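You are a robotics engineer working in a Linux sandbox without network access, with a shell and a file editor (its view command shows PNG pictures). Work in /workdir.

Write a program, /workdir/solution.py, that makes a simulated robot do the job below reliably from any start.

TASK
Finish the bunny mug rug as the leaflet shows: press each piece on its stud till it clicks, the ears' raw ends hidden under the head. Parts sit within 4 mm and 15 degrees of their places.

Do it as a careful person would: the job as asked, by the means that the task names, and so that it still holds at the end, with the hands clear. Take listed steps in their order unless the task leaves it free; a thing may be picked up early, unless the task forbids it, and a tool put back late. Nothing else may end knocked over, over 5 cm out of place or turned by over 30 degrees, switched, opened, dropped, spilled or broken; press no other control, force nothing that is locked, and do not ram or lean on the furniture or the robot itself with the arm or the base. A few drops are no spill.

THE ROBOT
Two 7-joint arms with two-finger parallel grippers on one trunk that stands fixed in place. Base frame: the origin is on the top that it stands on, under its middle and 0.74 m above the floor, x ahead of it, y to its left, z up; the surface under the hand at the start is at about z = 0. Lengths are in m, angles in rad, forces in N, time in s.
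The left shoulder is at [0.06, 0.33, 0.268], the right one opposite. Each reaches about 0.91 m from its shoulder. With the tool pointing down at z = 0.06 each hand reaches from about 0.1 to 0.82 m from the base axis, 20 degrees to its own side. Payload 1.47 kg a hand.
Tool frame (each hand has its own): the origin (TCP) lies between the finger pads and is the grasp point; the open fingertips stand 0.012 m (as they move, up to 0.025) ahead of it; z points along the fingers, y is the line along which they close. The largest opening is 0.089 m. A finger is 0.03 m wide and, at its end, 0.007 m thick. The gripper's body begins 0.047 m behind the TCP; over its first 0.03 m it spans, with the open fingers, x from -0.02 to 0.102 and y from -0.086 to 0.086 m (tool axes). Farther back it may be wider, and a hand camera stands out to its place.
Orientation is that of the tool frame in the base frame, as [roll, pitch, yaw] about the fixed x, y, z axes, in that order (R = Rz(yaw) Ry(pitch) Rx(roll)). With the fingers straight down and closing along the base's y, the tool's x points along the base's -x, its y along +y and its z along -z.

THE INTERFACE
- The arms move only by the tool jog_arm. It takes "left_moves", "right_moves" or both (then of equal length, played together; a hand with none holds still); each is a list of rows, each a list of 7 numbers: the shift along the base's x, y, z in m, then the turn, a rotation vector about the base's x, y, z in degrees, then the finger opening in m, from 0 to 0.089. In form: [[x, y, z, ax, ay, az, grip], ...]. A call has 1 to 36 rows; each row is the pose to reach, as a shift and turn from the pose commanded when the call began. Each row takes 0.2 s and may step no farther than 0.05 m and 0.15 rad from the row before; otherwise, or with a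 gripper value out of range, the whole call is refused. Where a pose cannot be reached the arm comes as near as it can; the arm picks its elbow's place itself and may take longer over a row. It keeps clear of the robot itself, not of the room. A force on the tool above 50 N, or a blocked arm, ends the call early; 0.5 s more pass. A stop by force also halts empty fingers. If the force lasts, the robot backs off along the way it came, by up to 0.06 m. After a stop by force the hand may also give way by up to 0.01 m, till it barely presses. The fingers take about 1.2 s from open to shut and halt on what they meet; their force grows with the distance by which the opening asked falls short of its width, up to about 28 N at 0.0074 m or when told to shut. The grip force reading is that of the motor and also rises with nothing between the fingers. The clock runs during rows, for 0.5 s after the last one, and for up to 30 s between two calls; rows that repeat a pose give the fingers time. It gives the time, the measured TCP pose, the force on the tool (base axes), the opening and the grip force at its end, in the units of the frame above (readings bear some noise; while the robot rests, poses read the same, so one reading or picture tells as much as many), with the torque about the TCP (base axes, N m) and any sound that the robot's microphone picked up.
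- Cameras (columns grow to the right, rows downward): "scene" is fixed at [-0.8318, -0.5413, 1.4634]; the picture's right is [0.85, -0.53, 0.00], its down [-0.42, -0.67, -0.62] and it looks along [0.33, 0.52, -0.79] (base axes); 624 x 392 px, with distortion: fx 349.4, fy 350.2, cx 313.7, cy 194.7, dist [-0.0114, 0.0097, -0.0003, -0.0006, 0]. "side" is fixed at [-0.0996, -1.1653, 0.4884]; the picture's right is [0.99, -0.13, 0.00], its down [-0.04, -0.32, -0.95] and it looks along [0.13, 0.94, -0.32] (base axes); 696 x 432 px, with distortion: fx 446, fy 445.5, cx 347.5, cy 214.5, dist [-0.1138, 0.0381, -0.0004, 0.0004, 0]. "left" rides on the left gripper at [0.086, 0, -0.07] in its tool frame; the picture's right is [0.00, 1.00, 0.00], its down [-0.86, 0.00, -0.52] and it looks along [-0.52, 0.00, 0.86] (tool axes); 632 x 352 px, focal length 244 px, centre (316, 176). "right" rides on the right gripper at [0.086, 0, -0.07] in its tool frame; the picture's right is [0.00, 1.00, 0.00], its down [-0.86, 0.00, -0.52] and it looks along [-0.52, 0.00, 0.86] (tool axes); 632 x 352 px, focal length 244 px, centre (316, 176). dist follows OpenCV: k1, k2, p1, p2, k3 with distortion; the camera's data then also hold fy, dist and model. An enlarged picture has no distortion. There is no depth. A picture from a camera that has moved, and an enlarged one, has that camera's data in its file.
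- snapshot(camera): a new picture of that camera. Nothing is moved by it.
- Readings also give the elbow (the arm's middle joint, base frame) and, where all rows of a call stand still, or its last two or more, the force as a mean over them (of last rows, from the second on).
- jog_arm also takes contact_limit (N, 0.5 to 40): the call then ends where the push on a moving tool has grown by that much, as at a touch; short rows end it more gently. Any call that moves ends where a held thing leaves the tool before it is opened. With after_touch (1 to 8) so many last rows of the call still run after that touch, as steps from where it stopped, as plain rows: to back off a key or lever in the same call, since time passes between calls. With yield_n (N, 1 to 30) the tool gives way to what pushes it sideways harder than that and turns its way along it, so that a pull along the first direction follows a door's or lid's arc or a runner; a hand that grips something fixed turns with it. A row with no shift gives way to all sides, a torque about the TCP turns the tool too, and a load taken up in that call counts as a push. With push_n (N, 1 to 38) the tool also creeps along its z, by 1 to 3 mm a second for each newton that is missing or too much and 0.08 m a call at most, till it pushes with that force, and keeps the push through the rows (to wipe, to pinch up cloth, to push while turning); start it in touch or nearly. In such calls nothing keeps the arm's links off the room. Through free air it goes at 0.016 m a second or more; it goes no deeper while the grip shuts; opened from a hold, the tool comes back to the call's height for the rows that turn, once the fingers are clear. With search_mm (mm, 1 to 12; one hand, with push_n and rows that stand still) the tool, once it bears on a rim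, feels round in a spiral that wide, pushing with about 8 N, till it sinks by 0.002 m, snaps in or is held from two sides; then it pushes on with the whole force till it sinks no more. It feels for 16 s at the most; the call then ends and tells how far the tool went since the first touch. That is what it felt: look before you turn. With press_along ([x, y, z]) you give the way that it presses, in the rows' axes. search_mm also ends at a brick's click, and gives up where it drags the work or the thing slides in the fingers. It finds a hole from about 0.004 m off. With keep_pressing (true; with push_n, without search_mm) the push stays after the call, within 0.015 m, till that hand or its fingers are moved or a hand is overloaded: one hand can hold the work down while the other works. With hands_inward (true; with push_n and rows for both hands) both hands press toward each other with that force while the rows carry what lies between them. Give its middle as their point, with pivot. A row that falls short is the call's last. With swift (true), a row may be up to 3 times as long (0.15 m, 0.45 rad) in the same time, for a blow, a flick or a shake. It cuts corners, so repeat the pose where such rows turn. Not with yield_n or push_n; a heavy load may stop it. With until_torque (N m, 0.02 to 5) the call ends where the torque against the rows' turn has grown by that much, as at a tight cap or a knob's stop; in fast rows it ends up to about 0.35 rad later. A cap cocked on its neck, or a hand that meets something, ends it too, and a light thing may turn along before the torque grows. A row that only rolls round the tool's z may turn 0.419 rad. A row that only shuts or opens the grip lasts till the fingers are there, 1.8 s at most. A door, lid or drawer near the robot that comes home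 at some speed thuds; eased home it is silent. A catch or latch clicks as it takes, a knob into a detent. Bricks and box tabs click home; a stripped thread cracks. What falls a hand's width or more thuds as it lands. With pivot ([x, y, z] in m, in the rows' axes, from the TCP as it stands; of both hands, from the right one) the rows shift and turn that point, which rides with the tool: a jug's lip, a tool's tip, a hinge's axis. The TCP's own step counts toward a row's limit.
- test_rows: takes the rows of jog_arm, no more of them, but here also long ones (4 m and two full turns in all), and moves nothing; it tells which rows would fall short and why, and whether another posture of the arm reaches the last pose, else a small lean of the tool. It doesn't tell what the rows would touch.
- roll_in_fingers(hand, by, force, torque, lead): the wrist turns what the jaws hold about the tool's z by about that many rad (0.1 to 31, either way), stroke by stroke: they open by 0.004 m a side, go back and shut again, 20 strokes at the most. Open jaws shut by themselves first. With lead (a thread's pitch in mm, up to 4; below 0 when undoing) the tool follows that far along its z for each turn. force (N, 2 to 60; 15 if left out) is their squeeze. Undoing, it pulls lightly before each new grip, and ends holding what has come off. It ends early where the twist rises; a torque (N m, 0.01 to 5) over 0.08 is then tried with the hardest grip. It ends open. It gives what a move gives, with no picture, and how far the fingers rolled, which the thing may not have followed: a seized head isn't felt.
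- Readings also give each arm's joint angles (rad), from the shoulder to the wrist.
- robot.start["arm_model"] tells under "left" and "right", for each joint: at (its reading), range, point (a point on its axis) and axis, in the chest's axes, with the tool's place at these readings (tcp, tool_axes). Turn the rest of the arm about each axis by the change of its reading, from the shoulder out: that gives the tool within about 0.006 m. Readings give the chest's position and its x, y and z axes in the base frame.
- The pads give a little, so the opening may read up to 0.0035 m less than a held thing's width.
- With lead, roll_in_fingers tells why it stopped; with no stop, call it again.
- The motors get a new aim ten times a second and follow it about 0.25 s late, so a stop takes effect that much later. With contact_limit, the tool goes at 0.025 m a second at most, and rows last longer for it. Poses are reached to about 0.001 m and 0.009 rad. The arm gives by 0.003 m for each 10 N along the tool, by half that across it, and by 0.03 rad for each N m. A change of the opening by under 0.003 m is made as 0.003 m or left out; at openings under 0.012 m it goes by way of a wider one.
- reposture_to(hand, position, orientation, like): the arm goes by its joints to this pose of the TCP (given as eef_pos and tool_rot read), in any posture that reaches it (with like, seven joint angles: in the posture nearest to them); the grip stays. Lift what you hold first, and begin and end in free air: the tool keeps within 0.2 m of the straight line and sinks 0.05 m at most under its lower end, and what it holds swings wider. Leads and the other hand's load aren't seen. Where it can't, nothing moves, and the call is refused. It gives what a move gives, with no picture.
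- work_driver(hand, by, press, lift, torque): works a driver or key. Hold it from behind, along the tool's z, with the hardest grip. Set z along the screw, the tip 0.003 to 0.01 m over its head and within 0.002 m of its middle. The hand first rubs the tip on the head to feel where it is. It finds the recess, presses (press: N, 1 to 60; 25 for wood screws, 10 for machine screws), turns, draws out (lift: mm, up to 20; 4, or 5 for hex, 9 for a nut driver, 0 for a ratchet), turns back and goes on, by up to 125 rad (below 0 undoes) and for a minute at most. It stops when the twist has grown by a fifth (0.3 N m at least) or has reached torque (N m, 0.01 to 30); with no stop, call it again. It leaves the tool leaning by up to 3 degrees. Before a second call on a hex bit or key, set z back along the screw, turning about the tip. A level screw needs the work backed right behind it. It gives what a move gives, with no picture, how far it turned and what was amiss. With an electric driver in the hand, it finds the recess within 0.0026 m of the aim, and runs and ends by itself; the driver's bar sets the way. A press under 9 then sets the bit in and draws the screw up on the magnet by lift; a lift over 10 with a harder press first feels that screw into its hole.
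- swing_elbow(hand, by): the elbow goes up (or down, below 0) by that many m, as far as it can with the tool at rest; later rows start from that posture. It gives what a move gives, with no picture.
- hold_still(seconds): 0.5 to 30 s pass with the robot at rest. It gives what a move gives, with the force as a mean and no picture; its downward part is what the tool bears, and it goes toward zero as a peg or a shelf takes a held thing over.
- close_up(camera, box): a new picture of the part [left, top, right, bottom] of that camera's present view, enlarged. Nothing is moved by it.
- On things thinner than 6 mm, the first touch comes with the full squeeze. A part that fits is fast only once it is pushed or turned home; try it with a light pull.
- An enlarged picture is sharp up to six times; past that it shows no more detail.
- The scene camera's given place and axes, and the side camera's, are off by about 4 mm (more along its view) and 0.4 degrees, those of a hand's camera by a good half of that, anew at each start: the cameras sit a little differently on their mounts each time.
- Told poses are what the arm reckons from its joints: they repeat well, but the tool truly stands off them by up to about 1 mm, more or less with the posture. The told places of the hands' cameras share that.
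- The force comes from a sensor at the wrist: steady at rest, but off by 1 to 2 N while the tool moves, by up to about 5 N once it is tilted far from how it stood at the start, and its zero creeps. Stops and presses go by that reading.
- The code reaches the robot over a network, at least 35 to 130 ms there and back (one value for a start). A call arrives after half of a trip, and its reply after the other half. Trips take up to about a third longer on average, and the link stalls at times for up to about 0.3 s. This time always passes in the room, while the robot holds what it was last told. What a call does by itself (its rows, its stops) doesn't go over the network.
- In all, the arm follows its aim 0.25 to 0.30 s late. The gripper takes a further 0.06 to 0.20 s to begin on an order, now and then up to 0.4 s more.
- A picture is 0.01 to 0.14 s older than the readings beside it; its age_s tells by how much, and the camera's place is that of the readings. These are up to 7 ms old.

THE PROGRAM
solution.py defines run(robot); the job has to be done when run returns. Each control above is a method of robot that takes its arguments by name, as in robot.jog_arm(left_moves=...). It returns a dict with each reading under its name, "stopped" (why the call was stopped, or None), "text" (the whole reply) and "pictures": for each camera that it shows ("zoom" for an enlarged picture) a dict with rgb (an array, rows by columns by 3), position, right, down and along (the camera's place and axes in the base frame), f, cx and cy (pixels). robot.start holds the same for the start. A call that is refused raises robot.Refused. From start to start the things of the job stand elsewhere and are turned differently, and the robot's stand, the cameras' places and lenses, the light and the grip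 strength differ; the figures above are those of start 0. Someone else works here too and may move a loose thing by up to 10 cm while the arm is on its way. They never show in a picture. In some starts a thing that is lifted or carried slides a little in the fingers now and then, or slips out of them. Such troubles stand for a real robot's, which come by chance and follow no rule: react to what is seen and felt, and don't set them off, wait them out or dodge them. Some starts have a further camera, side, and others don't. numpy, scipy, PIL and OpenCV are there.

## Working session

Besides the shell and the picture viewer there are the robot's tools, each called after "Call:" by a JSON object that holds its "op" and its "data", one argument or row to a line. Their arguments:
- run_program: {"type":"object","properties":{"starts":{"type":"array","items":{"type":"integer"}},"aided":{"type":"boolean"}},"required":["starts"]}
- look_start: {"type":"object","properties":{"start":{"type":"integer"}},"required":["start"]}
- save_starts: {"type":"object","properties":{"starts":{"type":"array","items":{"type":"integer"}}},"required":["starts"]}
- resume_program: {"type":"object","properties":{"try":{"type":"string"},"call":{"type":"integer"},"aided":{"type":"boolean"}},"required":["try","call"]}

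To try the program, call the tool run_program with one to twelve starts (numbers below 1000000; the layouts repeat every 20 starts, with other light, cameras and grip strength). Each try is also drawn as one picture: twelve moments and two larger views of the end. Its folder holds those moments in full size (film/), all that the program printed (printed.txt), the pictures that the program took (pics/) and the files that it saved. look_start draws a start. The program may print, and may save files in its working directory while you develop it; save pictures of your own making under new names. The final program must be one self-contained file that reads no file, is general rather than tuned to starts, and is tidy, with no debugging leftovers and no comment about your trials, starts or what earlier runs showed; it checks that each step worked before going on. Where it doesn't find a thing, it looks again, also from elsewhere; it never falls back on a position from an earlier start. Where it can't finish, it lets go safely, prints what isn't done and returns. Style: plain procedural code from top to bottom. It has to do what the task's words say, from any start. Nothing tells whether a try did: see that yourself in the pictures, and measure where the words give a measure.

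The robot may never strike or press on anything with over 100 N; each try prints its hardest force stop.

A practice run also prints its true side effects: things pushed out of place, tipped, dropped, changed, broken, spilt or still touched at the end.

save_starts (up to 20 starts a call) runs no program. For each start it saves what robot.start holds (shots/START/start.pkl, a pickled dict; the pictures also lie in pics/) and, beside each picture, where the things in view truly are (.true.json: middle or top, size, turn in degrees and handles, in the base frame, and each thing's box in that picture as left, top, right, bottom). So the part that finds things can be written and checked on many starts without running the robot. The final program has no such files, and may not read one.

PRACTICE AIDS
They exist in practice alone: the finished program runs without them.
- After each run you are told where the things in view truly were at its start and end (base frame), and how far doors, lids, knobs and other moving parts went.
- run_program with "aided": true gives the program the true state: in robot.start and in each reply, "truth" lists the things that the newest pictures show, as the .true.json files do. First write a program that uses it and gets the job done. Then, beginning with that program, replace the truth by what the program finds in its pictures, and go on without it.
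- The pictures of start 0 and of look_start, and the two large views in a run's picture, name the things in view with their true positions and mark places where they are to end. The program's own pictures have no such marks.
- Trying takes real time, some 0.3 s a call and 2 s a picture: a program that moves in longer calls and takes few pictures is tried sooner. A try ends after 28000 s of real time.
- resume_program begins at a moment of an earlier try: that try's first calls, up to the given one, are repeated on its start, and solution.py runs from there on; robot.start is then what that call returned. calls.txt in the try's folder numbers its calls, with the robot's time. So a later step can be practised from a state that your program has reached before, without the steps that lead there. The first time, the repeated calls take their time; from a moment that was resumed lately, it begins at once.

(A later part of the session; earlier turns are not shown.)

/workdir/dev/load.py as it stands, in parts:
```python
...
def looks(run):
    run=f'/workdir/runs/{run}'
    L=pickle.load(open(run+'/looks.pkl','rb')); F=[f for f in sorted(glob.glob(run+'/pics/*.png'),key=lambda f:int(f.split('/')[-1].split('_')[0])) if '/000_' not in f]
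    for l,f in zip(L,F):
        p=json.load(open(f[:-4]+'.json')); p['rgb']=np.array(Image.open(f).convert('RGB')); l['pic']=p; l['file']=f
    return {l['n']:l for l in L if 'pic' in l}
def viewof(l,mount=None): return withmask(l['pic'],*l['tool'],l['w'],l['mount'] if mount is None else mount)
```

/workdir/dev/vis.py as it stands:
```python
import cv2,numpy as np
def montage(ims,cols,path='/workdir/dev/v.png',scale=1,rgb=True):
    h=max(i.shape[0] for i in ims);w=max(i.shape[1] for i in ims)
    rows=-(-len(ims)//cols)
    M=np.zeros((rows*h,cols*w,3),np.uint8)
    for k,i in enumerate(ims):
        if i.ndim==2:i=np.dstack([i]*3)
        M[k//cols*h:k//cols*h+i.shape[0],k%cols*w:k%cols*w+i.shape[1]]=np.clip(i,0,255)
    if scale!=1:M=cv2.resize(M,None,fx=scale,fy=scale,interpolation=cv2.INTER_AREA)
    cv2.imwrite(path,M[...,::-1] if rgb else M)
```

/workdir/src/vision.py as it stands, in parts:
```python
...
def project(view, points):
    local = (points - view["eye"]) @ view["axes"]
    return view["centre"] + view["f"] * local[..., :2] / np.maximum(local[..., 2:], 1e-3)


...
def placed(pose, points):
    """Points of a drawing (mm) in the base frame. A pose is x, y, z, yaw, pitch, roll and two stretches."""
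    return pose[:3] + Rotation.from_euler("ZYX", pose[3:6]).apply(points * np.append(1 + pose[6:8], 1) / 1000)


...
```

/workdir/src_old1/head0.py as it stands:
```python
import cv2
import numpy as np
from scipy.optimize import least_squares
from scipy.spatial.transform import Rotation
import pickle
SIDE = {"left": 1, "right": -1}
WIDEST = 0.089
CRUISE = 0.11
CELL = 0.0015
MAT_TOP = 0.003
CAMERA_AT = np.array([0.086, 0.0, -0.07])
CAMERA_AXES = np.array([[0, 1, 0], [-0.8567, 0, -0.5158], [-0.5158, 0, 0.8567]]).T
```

```bash
cd /workdir && cat > odd <<'E'
#!/usr/bin/env python3
# prints only what is unusual in a run's log
import sys,re
for run in sys.argv[1:]:
    print('==',run); step=''
    L=[re.sub(r'\s+',' ',l).strip().replace('[ ','[').replace(' ]',']') for l in open(f'/workdir/runs/{run}/log.txt')]
    prev=''
    for l in L:
        w=l.split()
        if len(w)<2 or not w[0].isdigit(): print(l[:150]); continue
        k=w[1]; show=False
        if k=='STEP': step=' '.join(w[2:]); continue
        if k=='SURVEY': show=int(w[0])>45; l=' '.join(w[:3])+' '+l.split(']')[-1]
        elif k in('locate','see','seat'):
            m=re.search(r'\bm (\d+)',l); d=re.search(r'\[([^\]]*)\]',l)
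            show='None' in l or 'LOW' in l or (m and int(m.group(1))<50) or (k=='see' and max(abs(float(x)) for x in d.group(1).split()[:2])>1.75)
        elif k=='grasp': show='SHIFT' in l
        elif k=='lower': z=float(re.search(r'\[([^\]]*)\]',l).group(1).split()[2]); show=z>5.5
        elif k in('pick','press_home'): show='False' in l
        elif k=='cal': show='False' in l or int(w[-1])<60
        elif k=='press': f=eval(l[l.index('['):]); show=max(f)>27
        elif k=='!': show=not re.search(r"! None \['heard: snap'\]$",l) and not (prev=='lower' and step=='head' or step=='head' and 'left the tool' in l and "w30" in last)
        elif k=='put': show=True
        elif k!='->': show=True
        if k=='lower': last=l
        if show: print(f'[{step}]',l[:150].replace('; the commanded pose is now the measured one',''))
        prev=k
E
chmod +x odd; ./odd 022_start{2,3,4,5}; ls runs/022_start4/film; ls *.png dev/*.png 2>/dev/null | head -30
```

```text
== 022_start2
[right eye] 233 ! stopped in row 3 (right hand): the force on the tool changed by as much as was asked; the commanded pose now lies on the row's line, as far alon
[left paw] 257 grasp left SHIFT r0.490 wrist-70 lean-0.00 W32.9
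[left paw] 262 pick False F[0.1 -0.4 0.5] w22.7 g0.1
[left paw] 265 locate paw None @ [524 173 3 136] s0.25 m 0 T(482,220,z3,y139,t0)
[left paw] 265 approach None
[left paw] 285 ! reposture_to [] [-0.344, -0.646, 0.258, 2.382, 0.154, 1.389, -0.169]
[left paw] 294 SURVEY True  paw(267,-418) paw(483,220) carrot(302,-295) bow(178,24)
[left paw] 312 see paw [3.4 0.4 0.1 -0.1 -0.1 -0.1] @ [310 29 46 0] m 72 T(311,29,z46,y0,t1)
[left paw] 318 put down [242.8 31.8 3. -0.]
[bow] 429 grasp right SHIFT r0.369 wrist16 lean-0.00 W22.2
[bow] 441 put down [228.2 17.6 3. 178.2]
[bow] 458 seat rug [-0.1 0.2 0.2 0.2 0. -0.1] @ [389 -79 4 0] m 46 T(388,-77,z3,y0,t0)
== 022_start3
[right ear] 95 see ear [-1.6 1.8 -0.3 0.3 -1. 0.1] @ [438 11 46 1] m 71 T(437,13,z45,y1,t1)
[nose] 160 pick False F[0.6 -0.7 -0.2] w5.9 g0.0
[nose] 164 locate nose None @ [257 37 3 0] s0.31 m 0 T(225,89,z3,y-139,t0)
[nose] 164 approach None
[nose] 184 ! reposture_to [] [-0.349, -0.646, 0.26, 2.381, 0.159, 1.391, -0.173]
[nose] 193 SURVEY True  bow(514,288) nose(228,86) paw(210,217) paw(264,-418) eye(543,-76) eye(258,-43) carrot(270,-316)
[nose] 236 ! stopped in row 7 (left hand): the force on the tool changed by as much as was asked; the commanded pose now lies on the row's line, as far along
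[left eye] 251 see eye [-0.5 -2.4 0. 0. 0. 0.] @ [364 51 47 1] m 82 T(364,49,z47,y29,t0)
[left eye] 257 put down [361.7 146.9 3. 0.6]
[left paw] 338 see paw [-1.2 2.1 -0. 0.1 0.3 0.] @ [307 77 47 1] m 81 T(307,78,z46,y1,t1)
[right paw] 362 grasp right SHIFT r0.222 wrist66 lean-0.00 W29.8
[right paw] 373 put down [301.3 -377.3 3. 43.7]
[carrot] 416 ! stopped in row 13 (right hand): the held thing left the tool []
[carrot] 446 SURVEY True  bow(514,290) carrot(374,-140)
[carrot] 449 grasp left SHIFT r0.565 wrist-79 lean-0.00 W28.3
[carrot] 459 put down [376.8 -212.5 3. -0.5]
[bow] 505 grasp left SHIFT r0.457 wrist-111 lean-0.00 W22.2
[bow] 516 put down [512.4 282. 3. -56.]
[bow] 524 see bow [-1.9 -0.6 0. -0. 0.1 0.] @ [512 282 3 124] m 80 T(512,282,z3,y-56,t0)
[bow] 530 see bow [-0.7 -2.5 -0.1 -0. -0.7 -0.] @ [309 31 47 0] m 93 T(308,29,z46,y-180,t0)
[bow] 532 seat rug [0.4 0.2 0.2 0.1 0. -0.1] @ [385 -30 3 1] m 48 T(386,-29,z3,y1,t0)
== 022_start4
[left ear] 70 see ear [-2. -0.8 -0. -0.5 1.5 -0.4] @ [441 -98 11 0] m 84 T(437,-98,z10,y-1,t1)
[right ear] 82 grasp right SHIFT r0.183 wrist-63 lean-0.26 W39.0
[right ear] 93 put down [261.4 -382.3 3. 100.1]
[right ear] 104 ! stopped in row 7 (right hand): the held thing left the tool []
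[right ear] 126 ! reposture_to [] [-0.351, -0.646, 0.265, 2.381, 0.157, 1.391, -0.162]
[right ear] 135 SURVEY True  nose(242,-476) head(226,-52) carrot(328,-516) paw(489,100) paw(513,-493) eye(237,-148) eye(394,-346) bow(490,162) ear(315,-367)
[right ear] 143 locate ear [-1.5 0.8 0.2 1.1 -2. 1.1] @ [315 -367 3 93] s0.64 m 43 T(314,-364,z3,y92,t4)
[right ear] 143 grasp right SHIFT r0.256 wrist-77 lean-0.00 W39.0
[right ear] 154 put down [319.7 -380.8 3. 155.2]
[head] 197 ! stopped in row 1 (right hand): the held thing left the tool []
[head] 197 pick False F[-0.3 -0.1 0.1] w48.8 g0.1
[left paw] 362 ! stopped in row 8 (right hand): the held thing left the tool []
[left paw] 392 SURVEY True  bow(490,161) carrot(328,-516) paw(396,15) paw(513,-493)
[bow] 521 see rug [0.5 0.2 0.1 0.2 -0.1 -0.1] @ [390 -179 4 0] m 45 T(389,-178,z3,y0,t0)
== 022_start5
[right ear] 99 grasp left SHIFT r0.352 wrist-8 lean-0.00 W39.0
[right ear] 110 put down [408.3 359.2 3. 4.4]
[head] 149 grasp left SHIFT r0.165 wrist-102 lean0.35 W59.2
[head] 161 put down [258.4 254. 3. 139.4]
[head] 175 see head [1.9 2.2 0. -0.1 0.1 0.] @ [361 84 48 0] m 81 T(361,86,z48,y0,t0)
[head] 182 put down [228.4 58.9 3. 0.1]
[head] 190 see head [3.2 -0.4 -0. 0.3 0.6 -0.4] @ [229 59 3 0] m 81 T(226,59,z3,y0,t0)
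[nose] 228 pick False F[0.6 -0.3 -0.3] w6.0 g0.1
[nose] 231 locate nose None @ [520 -321 3 0] s0.27 m 0 T(511,-269,z3,y-85,t0)
[nose] 231 approach None
[nose] 250 ! reposture_to [] [-0.347, -0.646, 0.26, 2.382, 0.155, 1.391, -0.166]
[nose] 259 SURVEY True  bow(514,293) carrot(206,-286) nose(508,-270) eye(255,-337) eye(356,-326) paw(255,155) paw(238,-81)
[left paw] 365 ! reposture_to [] [-0.346, -0.639, 0.26, 2.379, 0.154, 1.393, -0.162]
[right paw] 403 ! reposture_to [] [-0.353, -0.646, 0.262, 2.381, 0.161, 1.393, -0.171]
[carrot] 441 ! reposture_to [] [-0.349, -0.646, 0.26, 2.381, 0.159, 1.393, -0.173]
[carrot] 443 grasp right SHIFT r0.153 wrist16 lean-0.42 W24.6
[carrot] 455 put down [244.2 -284.5 3. 34.2]
[carrot] 461 lower left [-0.2 0.5 28.8] F[0.9 -0.9 -0.8] w34.4 g0.1
[carrot] 463 pick False F[0.8 -1.1 -0.9] w34.4 g0.0
[bow] 516 see bow [3. -0.5 -0.1 -0. -0.2 0.1] @ [316 85 45 0] m 91 T(317,85,z45,y0,t0)
[bow] 521 lower left [0.6 -0.5 6.4] F[0.2 0.3 1.1] w47.6 g24.9
[bow] 523 put down [245.1 90. 3. -0.2]
[bow] 540 seat rug [0.5 0.2 -0.1 0.1 -0. -0.1] @ [392 22 4 0] m 46 T(390,22,z3,y0,t0)
00_0s.png
01_32s.png
02_87s.png
03_120s.png
04_150s.png
05_193s.png
06_294s.png
07_369s.png
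08_459s.png
09_567s.png
10_787s.png
11_879s.png
dev/leaf.png
dev/v.png
dev/v2.png
```

View /workdir/runs/022_start4/film.png

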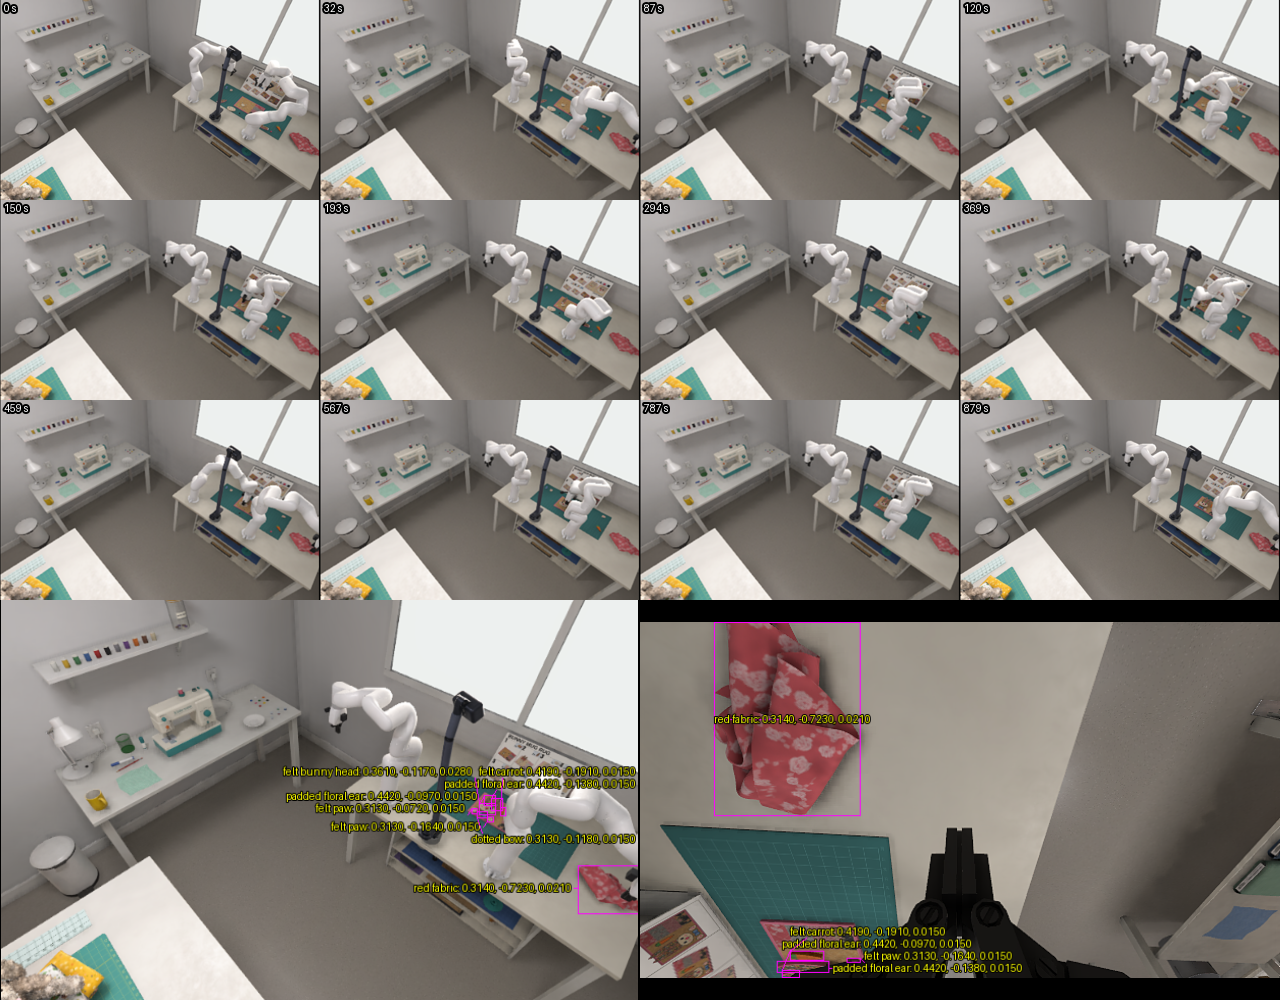

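```bash
cd /workdir && python3 - <<'E'
exec(open('/workdir/dev/load.py').read())
L=looks('022_start3'); ns=[n for n,l in L.items() if l.get('kind')=='rug']
a=np.array(Image.open('dev/leaf.png').convert('RGB')); print(a.shape)
k=700/a.shape[1]; a=cv2.resize(a,None,fx=k,fy=k,interpolation=cv2.INTER_AREA)
montage([a,L[ns[-1]]['pic']['rgb']],2)
E
```

```text
(1056, 2168, 3)
```

View /workdir/dev/v.png

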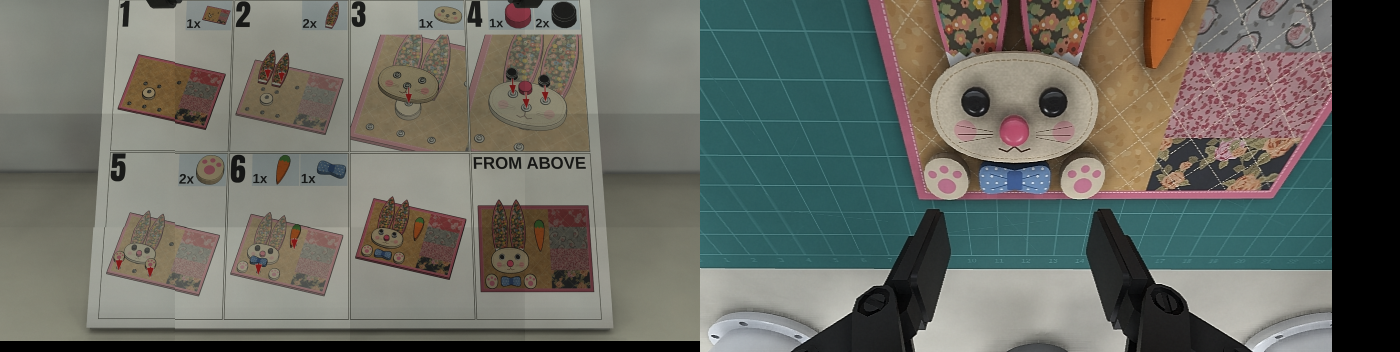

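```bash
cd /workdir && python3 - <<'E'
exec(open('/workdir/dev/load.py').read())
L=looks('022_start3'); ns=[n for n,l in L.items() if l.get('kind')=='rug']
a=np.array(Image.open('dev/leaf.png').convert('RGB'))[600:920,1460:1860]
a=cv2.resize(a,None,fx=2,fy=2,interpolation=cv2.INTER_CUBIC)
l=L[ns[-1]]; v=viewof(l); rug=l['found']
# plan view at the ears' top
g=np.stack(np.meshgrid(np.linspace(115,-115,640),np.linspace(150,-137.5,800),indexing='ij'),-1)
P=placed(rug,np.dstack([g,np.full(g.shape[:2],22)]).reshape(-1,3)).reshape(640,800,3)
px=project(v,P).astype(np.float32); b=cv2.remap(l['pic']['rgb'],px[...,0],px[...,1],cv2.INTER_CUBIC)
montage([np.clip(a*1.4,0,255),b],2)
E
```

```text
(no output)
```

View /workdir/dev/v.png

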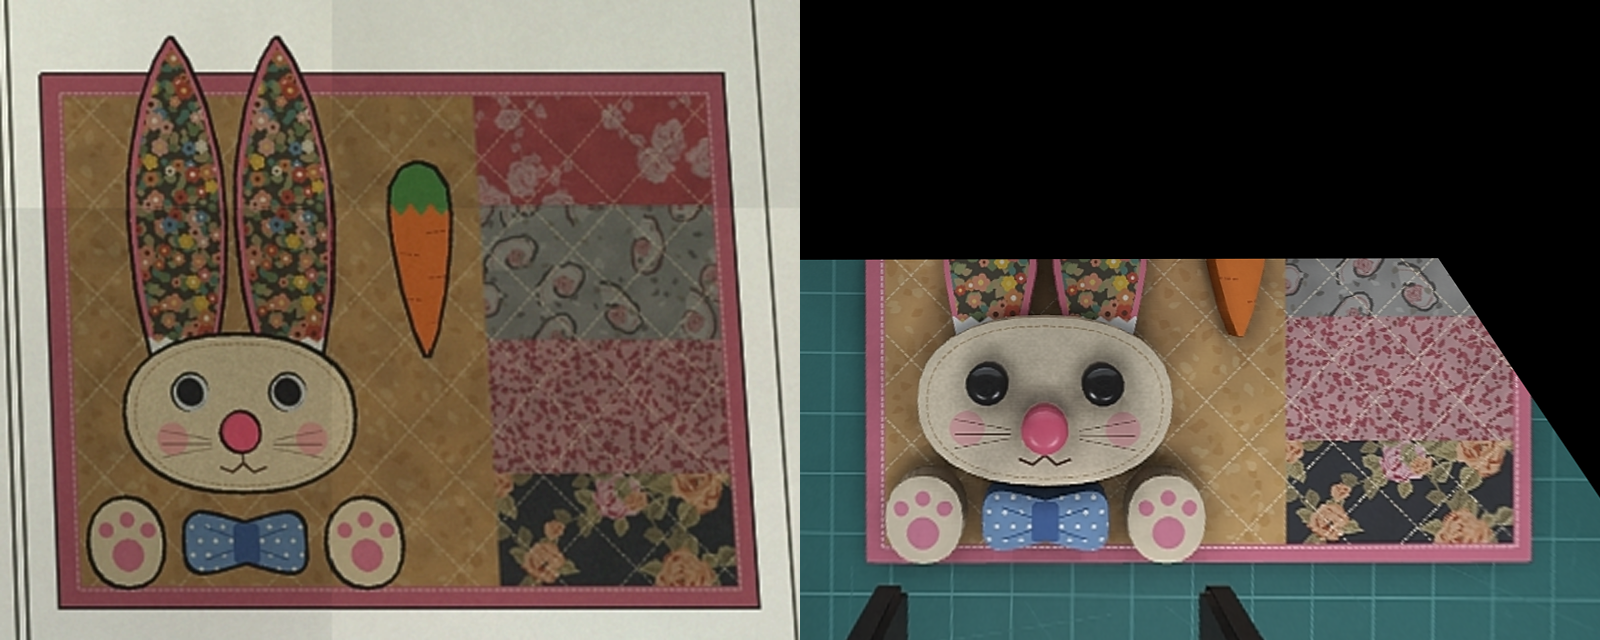

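```bash
cd /workdir && ls && cat mk.sh && wc -l src/*.py && cat src/head0.py src/motion.py
```

```text
dev
lg
mk.sh
odd
pics
runs
shots
solution.py
src
src_old1
src_old2
start0
#!/bin/bash
cd /workdir; cat src/head0.py src/motion.py src/shapes.py src/vision.py src/find.py src/plan.py src/work.py $1 > solution.py
  182 src/find.py
   18 src/head0.py
  139 src/motion.py
  125 src/plan.py
   67 src/shapes.py
  149 src/vision.py
  222 src/work.py
  902 total
from contextlib import suppress
from itertools import product

import cv2
import numpy as np
from scipy.optimize import least_squares
from scipy.spatial.transform import Rotation

SIDE = {"left": 1, "right": -1}
WIDEST = 0.089
CRUISE, HOVER, CARRY = 0.11, 0.09, 0.075
SQUEEZE = 0.010
TRIES = 12
MAT_TOP = 0.003
CELL = 0.0015
FIELD = np.array([0.06, -0.76]), np.array([0.62, 1.42])
CAMERA_AT = np.array([0.086, 0.0, -0.07])
CAMERA_AXES = np.array([[0, 1, 0], [-0.8567, 0, -0.5158], [-0.5158, 0, 0.8567]]).T
# ---------------------------------------------------------------- moving the arms

def wrap(angle):
    return (angle + np.pi) % (2 * np.pi) - np.pi


def heading(angle):
    return np.array([np.cos(angle), np.sin(angle), 0.0])


def at_height(point, z):
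    return np.array([point[0], point[1], z])


def upright(yaw, lean=0.0):
    """Fingers down, the hand camera looking along yaw; lean turns its view toward the vertical."""
    return Rotation.from_euler("yz", [lean + np.pi, yaw]).as_matrix()


def yaw_and_lean(axes):
    yaw = np.arctan2(-axes[0, 1], axes[1, 1])
    return yaw, np.arctan2(-axes[:, 2] @ heading(yaw), -axes[2, 2])


def tool(job, hand):
    reading = job["reading"]
    return np.array(reading[hand + "_eef_pos"]), Rotation.from_euler("xyz", reading[hand + "_tool_rot"]).as_matrix()


def posture(job, hand, position, yaw):
    """The distance and bearing of a tool pose from the arm's foot, and the turn of the wrist that it takes."""
    offset = position[:2] - job["foot"][hand]
    bearing = np.arctan2(offset[1], offset[0])
    return np.hypot(*offset), bearing, wrap(yaw - bearing - np.pi)


def tip_reach(opening):
    """How far the fingertips stand ahead of the TCP."""
    return np.sqrt(0.055 ** 2 - (opening / 2 - 0.009) ** 2) - 0.0297


def shift_to(job, hand, position, axes):
    here, now = tool(job, hand)
    return np.append(position - here, Rotation.from_matrix(axes @ now.T).as_rotvec(degrees=True))


def call(job, control, **arguments):
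    """Works one of the robot's controls, keeps its readings and counts the clicks that are heard."""
    reply = getattr(job["robot"], control)(**arguments)
    job["reading"] = {**job["reading"], **reply}
    job["clicks"] += any("heard" in line and "snap" in line for line in reply["text"].splitlines())
    return reply


def jog(job, hand, shifts, **options):
    """Plays shifts as rows; tells why it was stopped, if it was."""
    rows = [[*map(float, shift), job["grip"][hand]] for shift in shifts]
    return call(job, "jog_arm", **{hand + "_moves": rows}, **options)["stopped"]


def set_grip(job, hand, opening):
    job["grip"][hand] = float(np.clip(opening, 0.0, WIDEST))
    jog(job, hand, np.zeros((3, 6)))


def path(job, hand, stops, step):
    """Poses on straight lines from the hand through the stops, the wrist turning the way that its last joint allows."""
    here, now = tool(job, hand)
    yaw, lean = yaw_and_lean(now)
    turned = posture(job, hand, here, yaw)[1] + np.pi + SIDE[hand] * job["reading"][hand + "_joint angles"][6]
    start = np.array([*here, turned + wrap(yaw - turned), lean, *Rotation.from_matrix(now @ upright(yaw, lean).T).as_rotvec()])
    poses = []
    for point, axes in stops:
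        yaw, lean = yaw_and_lean(axes)
        _, bearing, wrist = posture(job, hand, point, yaw)
        turn = wrap(yaw - start[3])
        end = np.array([*point, start[3] + turn if abs(turn) < 0.1 else bearing + wrist + np.pi, lean, 0, 0, 0])
        change = end - start
        count = max(np.linalg.norm(change[:3]) / step, (np.linalg.norm(change[3:5]) + np.linalg.norm(change[5:])) / 0.13, 1)
        poses += [(between[:3], Rotation.from_rotvec(between[5:]).as_matrix() @ upright(*between[3:5]))
                  for between in np.linspace(start, end, int(np.ceil(count)) + 1)[1:]]
        start = end
    return poses + poses[-1:]


def move(job, hand, *stops, step=0.035, **options):
    """Goes straight from stop to stop; tells whether the hand got to the last."""
    poses = path(job, hand, stops, step)
    for first in range(0, len(poses), 36):
        part = poses[first:first + 36]
        stopped = jog(job, hand, [shift_to(job, hand, *pose) for pose in part], **options)
        short = shift_to(job, hand, *part[-1])
        if stopped or np.linalg.norm(short[:3]) > 0.004 or np.linalg.norm(short[3:]) > 2:
            return False
    return True


def raise_elbow(job, hand):
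    """The elbow sinks or the shoulder twists as the hand moves about, and the arm then runs out of travel."""
    twist = lambda: abs(job["reading"][hand + "_joint angles"][2])
    if twist() > 0.35:
        with suppress(job["robot"].Refused):
            call(job, "swing_elbow", hand=hand, by=0.3)
    if twist() > 1.2 and not job["hold"]:
        spot, axes = np.append(job["foot"][hand] + [0.3, 0], 0.3), upright(np.pi)
        move(job, hand, (at_height(tool(job, hand)[0], spot[2]), tool(job, hand)[1]), (spot, axes))
        with suppress(job["robot"].Refused):
            call(job, "reposture_to", hand=hand, position=spot.tolist(), orientation=Rotation.from_matrix(axes).as_euler("xyz").tolist(),
                 like=[0.0, -0.3, 0.0, 2.0, 0.0, 1.4, 0.0])


def travel(job, hand, position, axes, height=CRUISE):
    """A long move by way of the lane between the arms' feet and the leaflet, where the hand has room to turn."""
    for _ in range(2):
        here, now = tool(job, hand)
        enter, leave = (np.array([np.clip(point[0], 0.30, job["leaflet"] - 0.11), point[1], max(point[2], height)]) for point in (here, position))
        move(job, hand, (at_height(here, enter[2]), now), (enter, now), (leave, axes))
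        raise_elbow(job, hand)
        if move(job, hand, (at_height(position, leave[2]), axes), (position, axes)):
            return True
    return False


def park(job, hand):
    """Swings an arm out to its own side, clear of the work and of the other arm."""
    spot = np.append(job["foot"][hand], 0.25) + 0.42 * heading(SIDE[hand] * 1.5)
    if np.linalg.norm(tool(job, hand)[0] - spot) > 0.03:
        travel(job, hand, np.array([0.3, SIDE[hand] * 0.58, 0.25]), upright(np.pi + SIDE[hand] * 0.8))
        move(job, hand, (spot, upright(np.pi + SIDE[hand] * 1.5)))


def call_up(job, hand):
    """Makes this the working arm: parks the other and brings this one to the lane."""
    park(job, "left" if hand == "right" else "right")
    job["hand"] = hand
    if abs(tool(job, hand)[0][1]) > 0.7:
        move(job, hand, (np.array([0.3, SIDE[hand] * 0.58, 0.25]), upright(np.pi + SIDE[hand] * 0.8)))
```

```bash
cd /workdir && cat src/shapes.py src/vision.py
```

```text
# ---------------------------------------------------------------- what the things look like
# Drawings are in mm, x toward the top of the leaflet's pictures and y toward their left.

def mirrored(half):
    """A whole outline from its left half, given from top to bottom."""
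    half = np.array(half, float)
    return np.vstack([half, half[::-1] * [1, -1]])


def oval(x, y, length, width=None, power=2.0):
    turn = np.linspace(0, 2 * np.pi, 48, endpoint=False)
    unit = np.stack([np.cos(turn), np.sin(turn)], 1)
    return [x, y] + np.sign(unit) * np.abs(unit) ** (2 / power) * [length / 2, (width or length) / 2]


def box(x0, x1, y0, y1):
    return np.array([(x1, y0), (x1, y1), (x0, y1), (x0, y0)], float)


# An edge's profile is a list of (height, inset); a mark is (colour, height, outline).
PADDED = [(0.0, 0.7), (2.0, 0.0), (8.4, 0.0), (10.4, 0.9)]
DOMED = [(0.0, 0.4), (1.0, 0.0), (7.5, 0.0), (8.9, 1.1), (10.2, 3.0)]
SHAPES = {
    "ear": dict(colour="pink", border=3, fill="floral", profile=PADDED, socket=-49.0, outline=mirrored(
        [(60.3, 0.75), (51.6, 6.8), (43, 10.4), (33.7, 13.8), (17.6, 17.3), (8.9, 18.7), (-7.2, 19.5), (-16.5, 19.1), (-33.8, 17.8),
         (-51.2, 14.6), (-60.2, 12.5)]),
        marks=[("white", 10.4, mirrored([(-51.85, 0.01), (-53.85, 3.35), (-51.85, 6.7), (-53.85, 10.1), (-51.85, 13.4), (-59.5, 11.9)]))]),
    "head": dict(colour="cream", soft=True, profile=PADDED, socket=0.0, outline=oval(0, 0, 59.2, 89.2, 2.3),
                 marks=[("blush", 10.4, oval(-9.0, y, 12)) for y in (-26.7, 26.7)]
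                 + [("steel", 10.9, oval(x, y, 11.2)) for x, y in ((7.85, 18.85), (7.85, -18.85), (-7.05, 0))]),
    "paw": dict(colour="cream", soft=True, profile=PADDED, socket=0.0, outline=oval(0, 0, 33.7, 29.8, 2.22),
                marks=[("pink", 10.4, oval(-4.1, 0, 12))] + [("pink", 10.4, oval(x, y, 5.55)) for x, y in ((8.95, 0), (5.15, 8.03), (5.15, -8.03))]),
    "carrot": dict(colour="orange", soft=True, profile=PADDED, socket=4.5, outline=mirrored(
        [(36.4, 1.9), (34.0, 7.3), (26.7, 11.7), (17.0, 12.5), (5.2, 11.5), (-10.2, 9.2), (-26.8, 4.9), (-35.9, 1.2)]),
        marks=[("green", 10.4, mirrored([(35.6, 1.9), (33.6, 6.6), (26.7, 11.0), (20.6, 11.2), (17.4, 7.85), (21.2, 3.9), (17.4, 0.01)]))]),
    "bow": dict(colour="blue", symmetry=2, profile=[(0.0, 1.4), (1.9, 0.0), (8.0, 0.0), (10.0, 0.7)], socket=0.0, outline=mirrored(
        [(7.8, 0.01), (10.5, 10.5), (11.5, 16.5), (10.9, 19.8), (8.1, 22.8), (5.0, 23.7), (-5.0, 23.7), (-8.1, 22.8), (-10.9, 19.8),
         (-11.5, 16.5), (-10.5, 10.5), (-7.8, 0.01)]),
        marks=[("navy", 10.0, oval(0, 0, 15, 10.1, 8))]),
    "eye": dict(colour="black", symmetry=12, profile=DOMED, socket=0.0, outline=oval(0, 0, 13.5), marks=[]),
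    "nose": dict(colour="red", symmetry=12, profile=DOMED, socket=0.0, outline=oval(0, 0, 15.35), marks=[]),
    "rug": dict(colour="pink", border=8, profile=[(0, 0), (5, 0), (6.1, 0.4)], socket=0.0, outline=box(-100, 100, -135, 135),
                marks=[("tan", 6.1, box(-91.4, 91.4, -35, 126.4)), ("cream", 16.4, oval(-31.8, 61.9, 38))]
                + [("steel", 6.5, oval(x, y, 11.6)) for x, y in ((4.1, 82.8), (4.1, 41), (34.9, -11.9), (-75.6, 107.7), (-75.6, 16.1), (-75.6, 61.9))]
                + [("steel", 17.4, oval(-27.8, 61.9, 11.6))]),
}
# A colour is its three tones, then how far its hues and its brightness may stray.
COLOURS = dict(mat=(-0.54, -0.03, 1.34, 0.2, 0.2), table=(0.03, -0.07, 1.53, 0.1, 0.15), pink=(0.42, 0.09, 1.47, 0.16, 0.12), blush=(0.26, -0.04, 1.53, 0.07, 0.12),
               cream=(0.07, -0.15, 1.56, 0.07, 0.1), white=(0.01, -0.02, 1.58, 0.1, 0.1), steel=(0.02, -0.04, 1.52, 0.09, 0.15),
               tan=(0.21, -0.39, 1.47, 0.1, 0.12), floral=(0.18, -0.35, 1.37, 0.25, 0.12), orange=(0.62, -0.75, 1.41, 0.2, 0.15),
               green=(-0.42, -0.58, 1.37, 0.2, 0.15), blue=(-0.19, 0.19, 1.48, 0.12, 0.12), navy=(-0.31, 0.38, 1.38, 0.15, 0.12),
               red=(0.7, 0.18, 1.42, 0.2, 0.15), black=(0.01, -0.02, 1.16, 0.15, 0.12))

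# The leaflet's steps. A stud is given on the drawing of what bears it. The fingers take a piece at grip, turned by turn or half a
# turn more, their tips lift above its underside. To spare its neighbours they set it down with its socket's end tipped by dip and
# their tips at least floor above the seat. They press it at press from its socket, spread that far.
STEP = dict(on="rug", grip=(0, 0), turn=0.0, lift=0.0025, dip=0.0, floor=0.0005, press=0.0, spread=0.0)
STEPS = [dict(STEP, name="left ear", kind="ear", stud=(4.1, 82.8, 6.1), grip=(6, 0), lift=0.004, dip=0.14, press=2.0),
         dict(STEP, name="right ear", kind="ear", stud=(4.1, 41.0, 6.1), grip=(6, 0), lift=0.004, dip=0.14, press=2.0),
         dict(STEP, name="head", kind="head", stud=(-27.8, 61.9, 17.0), turn=np.pi / 2, spread=0.03),
         dict(STEP, name="nose", kind="nose", on="head", stud=(-7.05, 0, 10.4), grip=(-7, 0), press=-5.0),
         dict(STEP, name="left eye", kind="eye", on="head", stud=(7.85, 18.85, 10.4), grip=(0, 7), turn=np.pi / 2),
         dict(STEP, name="right eye", kind="eye", on="head", stud=(7.85, -18.85, 10.4), grip=(0, -7), turn=np.pi / 2),
         dict(STEP, name="left paw", kind="paw", stud=(-75.6, 107.7, 6.1), grip=(-3, 0)),
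         dict(STEP, name="right paw", kind="paw", stud=(-75.6, 16.1, 6.1), grip=(-3, 0)),
         dict(STEP, name="carrot", kind="carrot", stud=(34.9, -11.9, 6.1), grip=(12, 0)),
         dict(STEP, name="bow", kind="bow", stud=(-75.6, 61.9, 6.1), grip=(-3, 0), lift=0.006, floor=0.0115, press=-4.0)]
# ---------------------------------------------------------------- seeing

def tones(rgb):
    """Two measures of hue that shade doesn't change, and a weak one of brightness."""
    red, green, blue = np.moveaxis(np.log(np.asarray(rgb, np.float32) + 8), -1, 0)
    return np.stack([red - green, blue - green, 0.1 * (red + green + blue)], -1)


def prepared(picture):
    axes = Rotation.from_matrix(np.array([picture["right"], picture["down"], picture["along"]]).T).as_matrix()
    return dict(tones=tones(cv2.GaussianBlur(picture["rgb"].astype(np.float32), (0, 0), 0.7)), eye=np.array(picture["position"]), axes=axes,
                f=picture["f"], centre=np.array([picture["cx"], picture["cy"]]) - 0.5)


def remounted(view, mount):
    """The view with its camera shifted and turned on its mount."""
    return dict(view, eye=view["eye"] + view["axes"] @ mount[:3], axes=view["axes"] @ Rotation.from_rotvec(mount[3:]).as_matrix())


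def project(view, points):
    local = (points - view["eye"]) @ view["axes"]
    return view["centre"] + view["f"] * local[..., :2] / np.maximum(local[..., 2:], 1e-3)


def sample(image, pixels):
    """The image at these pixels, NaN outside it."""
    pixels = pixels.astype(np.float32)
    return cv2.remap(image, pixels[..., 0], pixels[..., 1], cv2.INTER_LINEAR, borderValue=(np.nan,) * 3)


def look(job, hand, aim=None, span=None):
    """A view from a hand's camera; given an aim, an enlargement that is span high there."""
    if aim is None:
        reply = call(job, "snapshot", camera=hand)
    else:
        here, axes = tool(job, hand)
        lens = job["robot"].start["pictures"][hand]
        whole = np.array(lens["rgb"].shape[1::-1])
        local = ((aim - here) @ axes - CAMERA_AT) @ CAMERA_AXES
        size = whole / np.clip(whole[1] / lens["f"] * local[2] / span, 1, 6)
        corner = np.clip(whole / 2 + lens["f"] * local[:2] / local[2] - size / 2, 0, whole - size)
        reply = call(job, "close_up", camera=hand, box=[int(value) for value in (*corner, *(corner + size))])
    view = remounted(prepared(reply["pictures"][hand if aim is None else "zoom"]), job["mount"].get(hand, np.zeros(6)))
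    return dict(view, fingers=finger_mask(view, *tool(job, hand), job["reading"][hand + "_width"]))


def finger_mask(view, here, axes, opening):
    mask = np.zeros(view["tones"].shape[:2], np.float32)
    for side in (-1, 1):
        finger = np.array([(x, side * (opening / 2 + out), tip_reach(opening) - back)
                           for x in (-0.016, 0.016) for out, back in ((0, 0), (0.008, 0), (0, 0.055), (0.04, 0.075))])
        cv2.fillConvexPoly(mask, cv2.convexHull(project(view, here + finger @ axes.T).astype(np.int32)), 1)
    return mask


def rim(outline, spacing):
    """Evenly spaced points round an outline and their outward normals."""
    closed = np.vstack([outline, outline[:1]])
    length = np.append(0, np.cumsum(np.linalg.norm(np.diff(closed, axis=0), axis=1)))
    count = max(int(length[-1] / spacing), 24)
    along = (np.arange(count) + 0.5) * length[-1] / count
    at = lambda s: np.stack([np.interp(s, length, closed[:, k], period=length[-1]) for k in (0, 1)], 1)
    tangent = at(along + 0.3) - at(along - 0.3)
    return at(along), tangent[:, ::-1] * [1, -1] / np.linalg.norm(tangent, axis=1)[:, None]


def placed(pose, points):
    """Points of a drawing (mm) in the base frame. A pose is x, y, z, yaw, pitch, roll and two stretches."""
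    return pose[:3] + Rotation.from_euler("ZYX", pose[3:6]).apply(points * np.append(1 + pose[6:8], 1) / 1000)


def edges(shape, pose, eye):
    """The silhouette and the marks' rims as seen from the eye: points, outward normals, and which rim each is on."""
    spacing = 0.8 + np.ptp(shape["outline"], axis=0).min() / 100
    flat, normal = rim(shape["outline"], spacing)
    sight = Rotation.from_euler("ZYX", pose[3:6]).inv().apply(eye - pose[:3]) * 1000 - np.pad(flat, ((0, 0), (0, 1)))
    height, inset = np.array(shape["profile"], float).T
    ring = np.argmin(inset + np.outer((sight[:, :2] * normal).sum(1) / sight[:, 2], height), axis=1)
    parts = [(np.column_stack([flat - normal * inset[ring, None], height[ring]]), normal)]
    for _, level, outline in shape["marks"]:
        flat, normal = rim(outline, spacing)
        parts.append((np.pad(flat, ((0, 0), (0, 1)), constant_values=level), normal))
    points, normals = (np.vstack(part) for part in zip(*parts))
    return points, np.pad(normals, ((0, 0), (0, 1))), np.repeat(np.arange(len(parts)), [len(part[0]) for part in parts])


def trace(view, shape, pose, reach):
    """Looks for each edge point within reach (mm) of where the pose puts it."""
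    points, normals, rims = edges(shape, pose, view["eye"])
    world = placed(pose, points)
    pixels = project(view, world)
    tangent = project(view, placed(pose, points + np.cross([0, 0, 0.1], normals))) - pixels
    across = tangent[:, ::-1] * [-1, 1] / np.maximum(np.linalg.norm(tangent, axis=1), 1e-9)[:, None]
    per_mm = view["f"] / np.maximum((world - view["eye"]) @ view["axes"][:, 2], 0.02) / 1000
    step = np.maximum(per_mm * reach / 12, 0.25)
    offsets = np.arange(-12, 13)
    half = np.maximum(per_mm * 0.2, 0.9)
    lines = lambda shift: pixels[:, None] + (np.outer(step, offsets) + shift[:, None])[..., None] * across[:, None]
    outside, inside, inner = (sample(view["tones"], lines(times * half)) for times in (1, -1, -2.2))
    strength = np.linalg.norm(outside - inside, axis=-1)
    clear = (sample(view["fingers"], lines(0 * half)) == 0).all(1)
    seen = clear & np.isfinite(strength).all(1) & np.isfinite(inner).all((1, 2))
    usual = np.array([COLOURS[colour][:3] for colour in [shape["colour"]] + [mark[0] for mark in shape["marks"]]])[rims, None]
    strength = np.nan_to_num(strength)
    score = np.nan_to_num(np.sqrt(strength) / (1 + (np.linalg.norm(inner - usual, axis=-1) / 0.25) ** 2))
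    peaks = (strength >= np.roll(strength, 1, 1)) & (strength > np.roll(strength, -1, 1)) & (np.abs(offsets) < 12) & (strength > 0.04)
    best = np.argmax(score * peaks * np.exp(-(offsets / 14) ** 2), axis=1)
    rows = np.arange(len(best))
    found = seen & peaks[rows, best]
    before, peak, after = (strength[rows, np.clip(best + k, 0, 24)] for k in (-1, 0, 1))
    offset = (offsets[best] + 0.5 * (before - after) / np.minimum(before - 2 * peak + after, -1e-6)) * step
    weight = np.clip(score[rows, best] / 0.4, 0, 1)
    return dict(points=points[found], pixels=(pixels + offset[:, None] * across)[found], across=(across / per_mm[:, None])[found],
                weight=weight[found], seen=seen.sum())


def misses(view, traced, pose):
    """How far (mm) the traced edge points lie outside the drawing."""
    return ((traced["pixels"] - project(view, placed(pose, traced["points"]))) * traced["across"]).sum(1)


def fit(views, shape, guess, doubt, reaches, mount_doubt=np.zeros(6)):
    """Lays a drawing on the edges in the views. doubt is the guess's error, 0 for what is known.

    Returns the pose, the share of the edges in sight that match, and the correction of the camera's mount."""
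    start, spread = np.append(guess, np.zeros(6)), np.append(doubt, mount_doubt)
    free = spread > 0
    units = np.zeros(free.sum())

    def unpack(units):
        values = start.copy()
        values[free] += units * spread[free]
        return values[:8], values[8:]

    def errors(units, traces, soft):
        pose, mount = unpack(units)
        miss = np.concatenate([misses(remounted(view, mount), traced, pose) for view, traced in zip(views, traces)])
        weight = np.concatenate([traced["weight"] for traced in traces])
        return np.append(weight * np.sign(miss) * np.sqrt(np.log1p((miss / soft) ** 2)) * soft / 0.5, units)

    for reach in reaches:
        pose, mount = unpack(units)
        traces = [trace(remounted(view, mount), shape, pose, reach) for view in views]
        units = least_squares(errors, units, args=(traces, reach / 3), max_nfev=12).x
    pose, mount = unpack(units)
    hits = sum((np.abs(misses(remounted(view, mount), traced, pose)) < 0.4) @ np.sqrt(traced["weight"]) for view, traced in zip(views, traces))
    return pose, hits / max(sum(traced["seen"] for traced in traces), 16), mount
```

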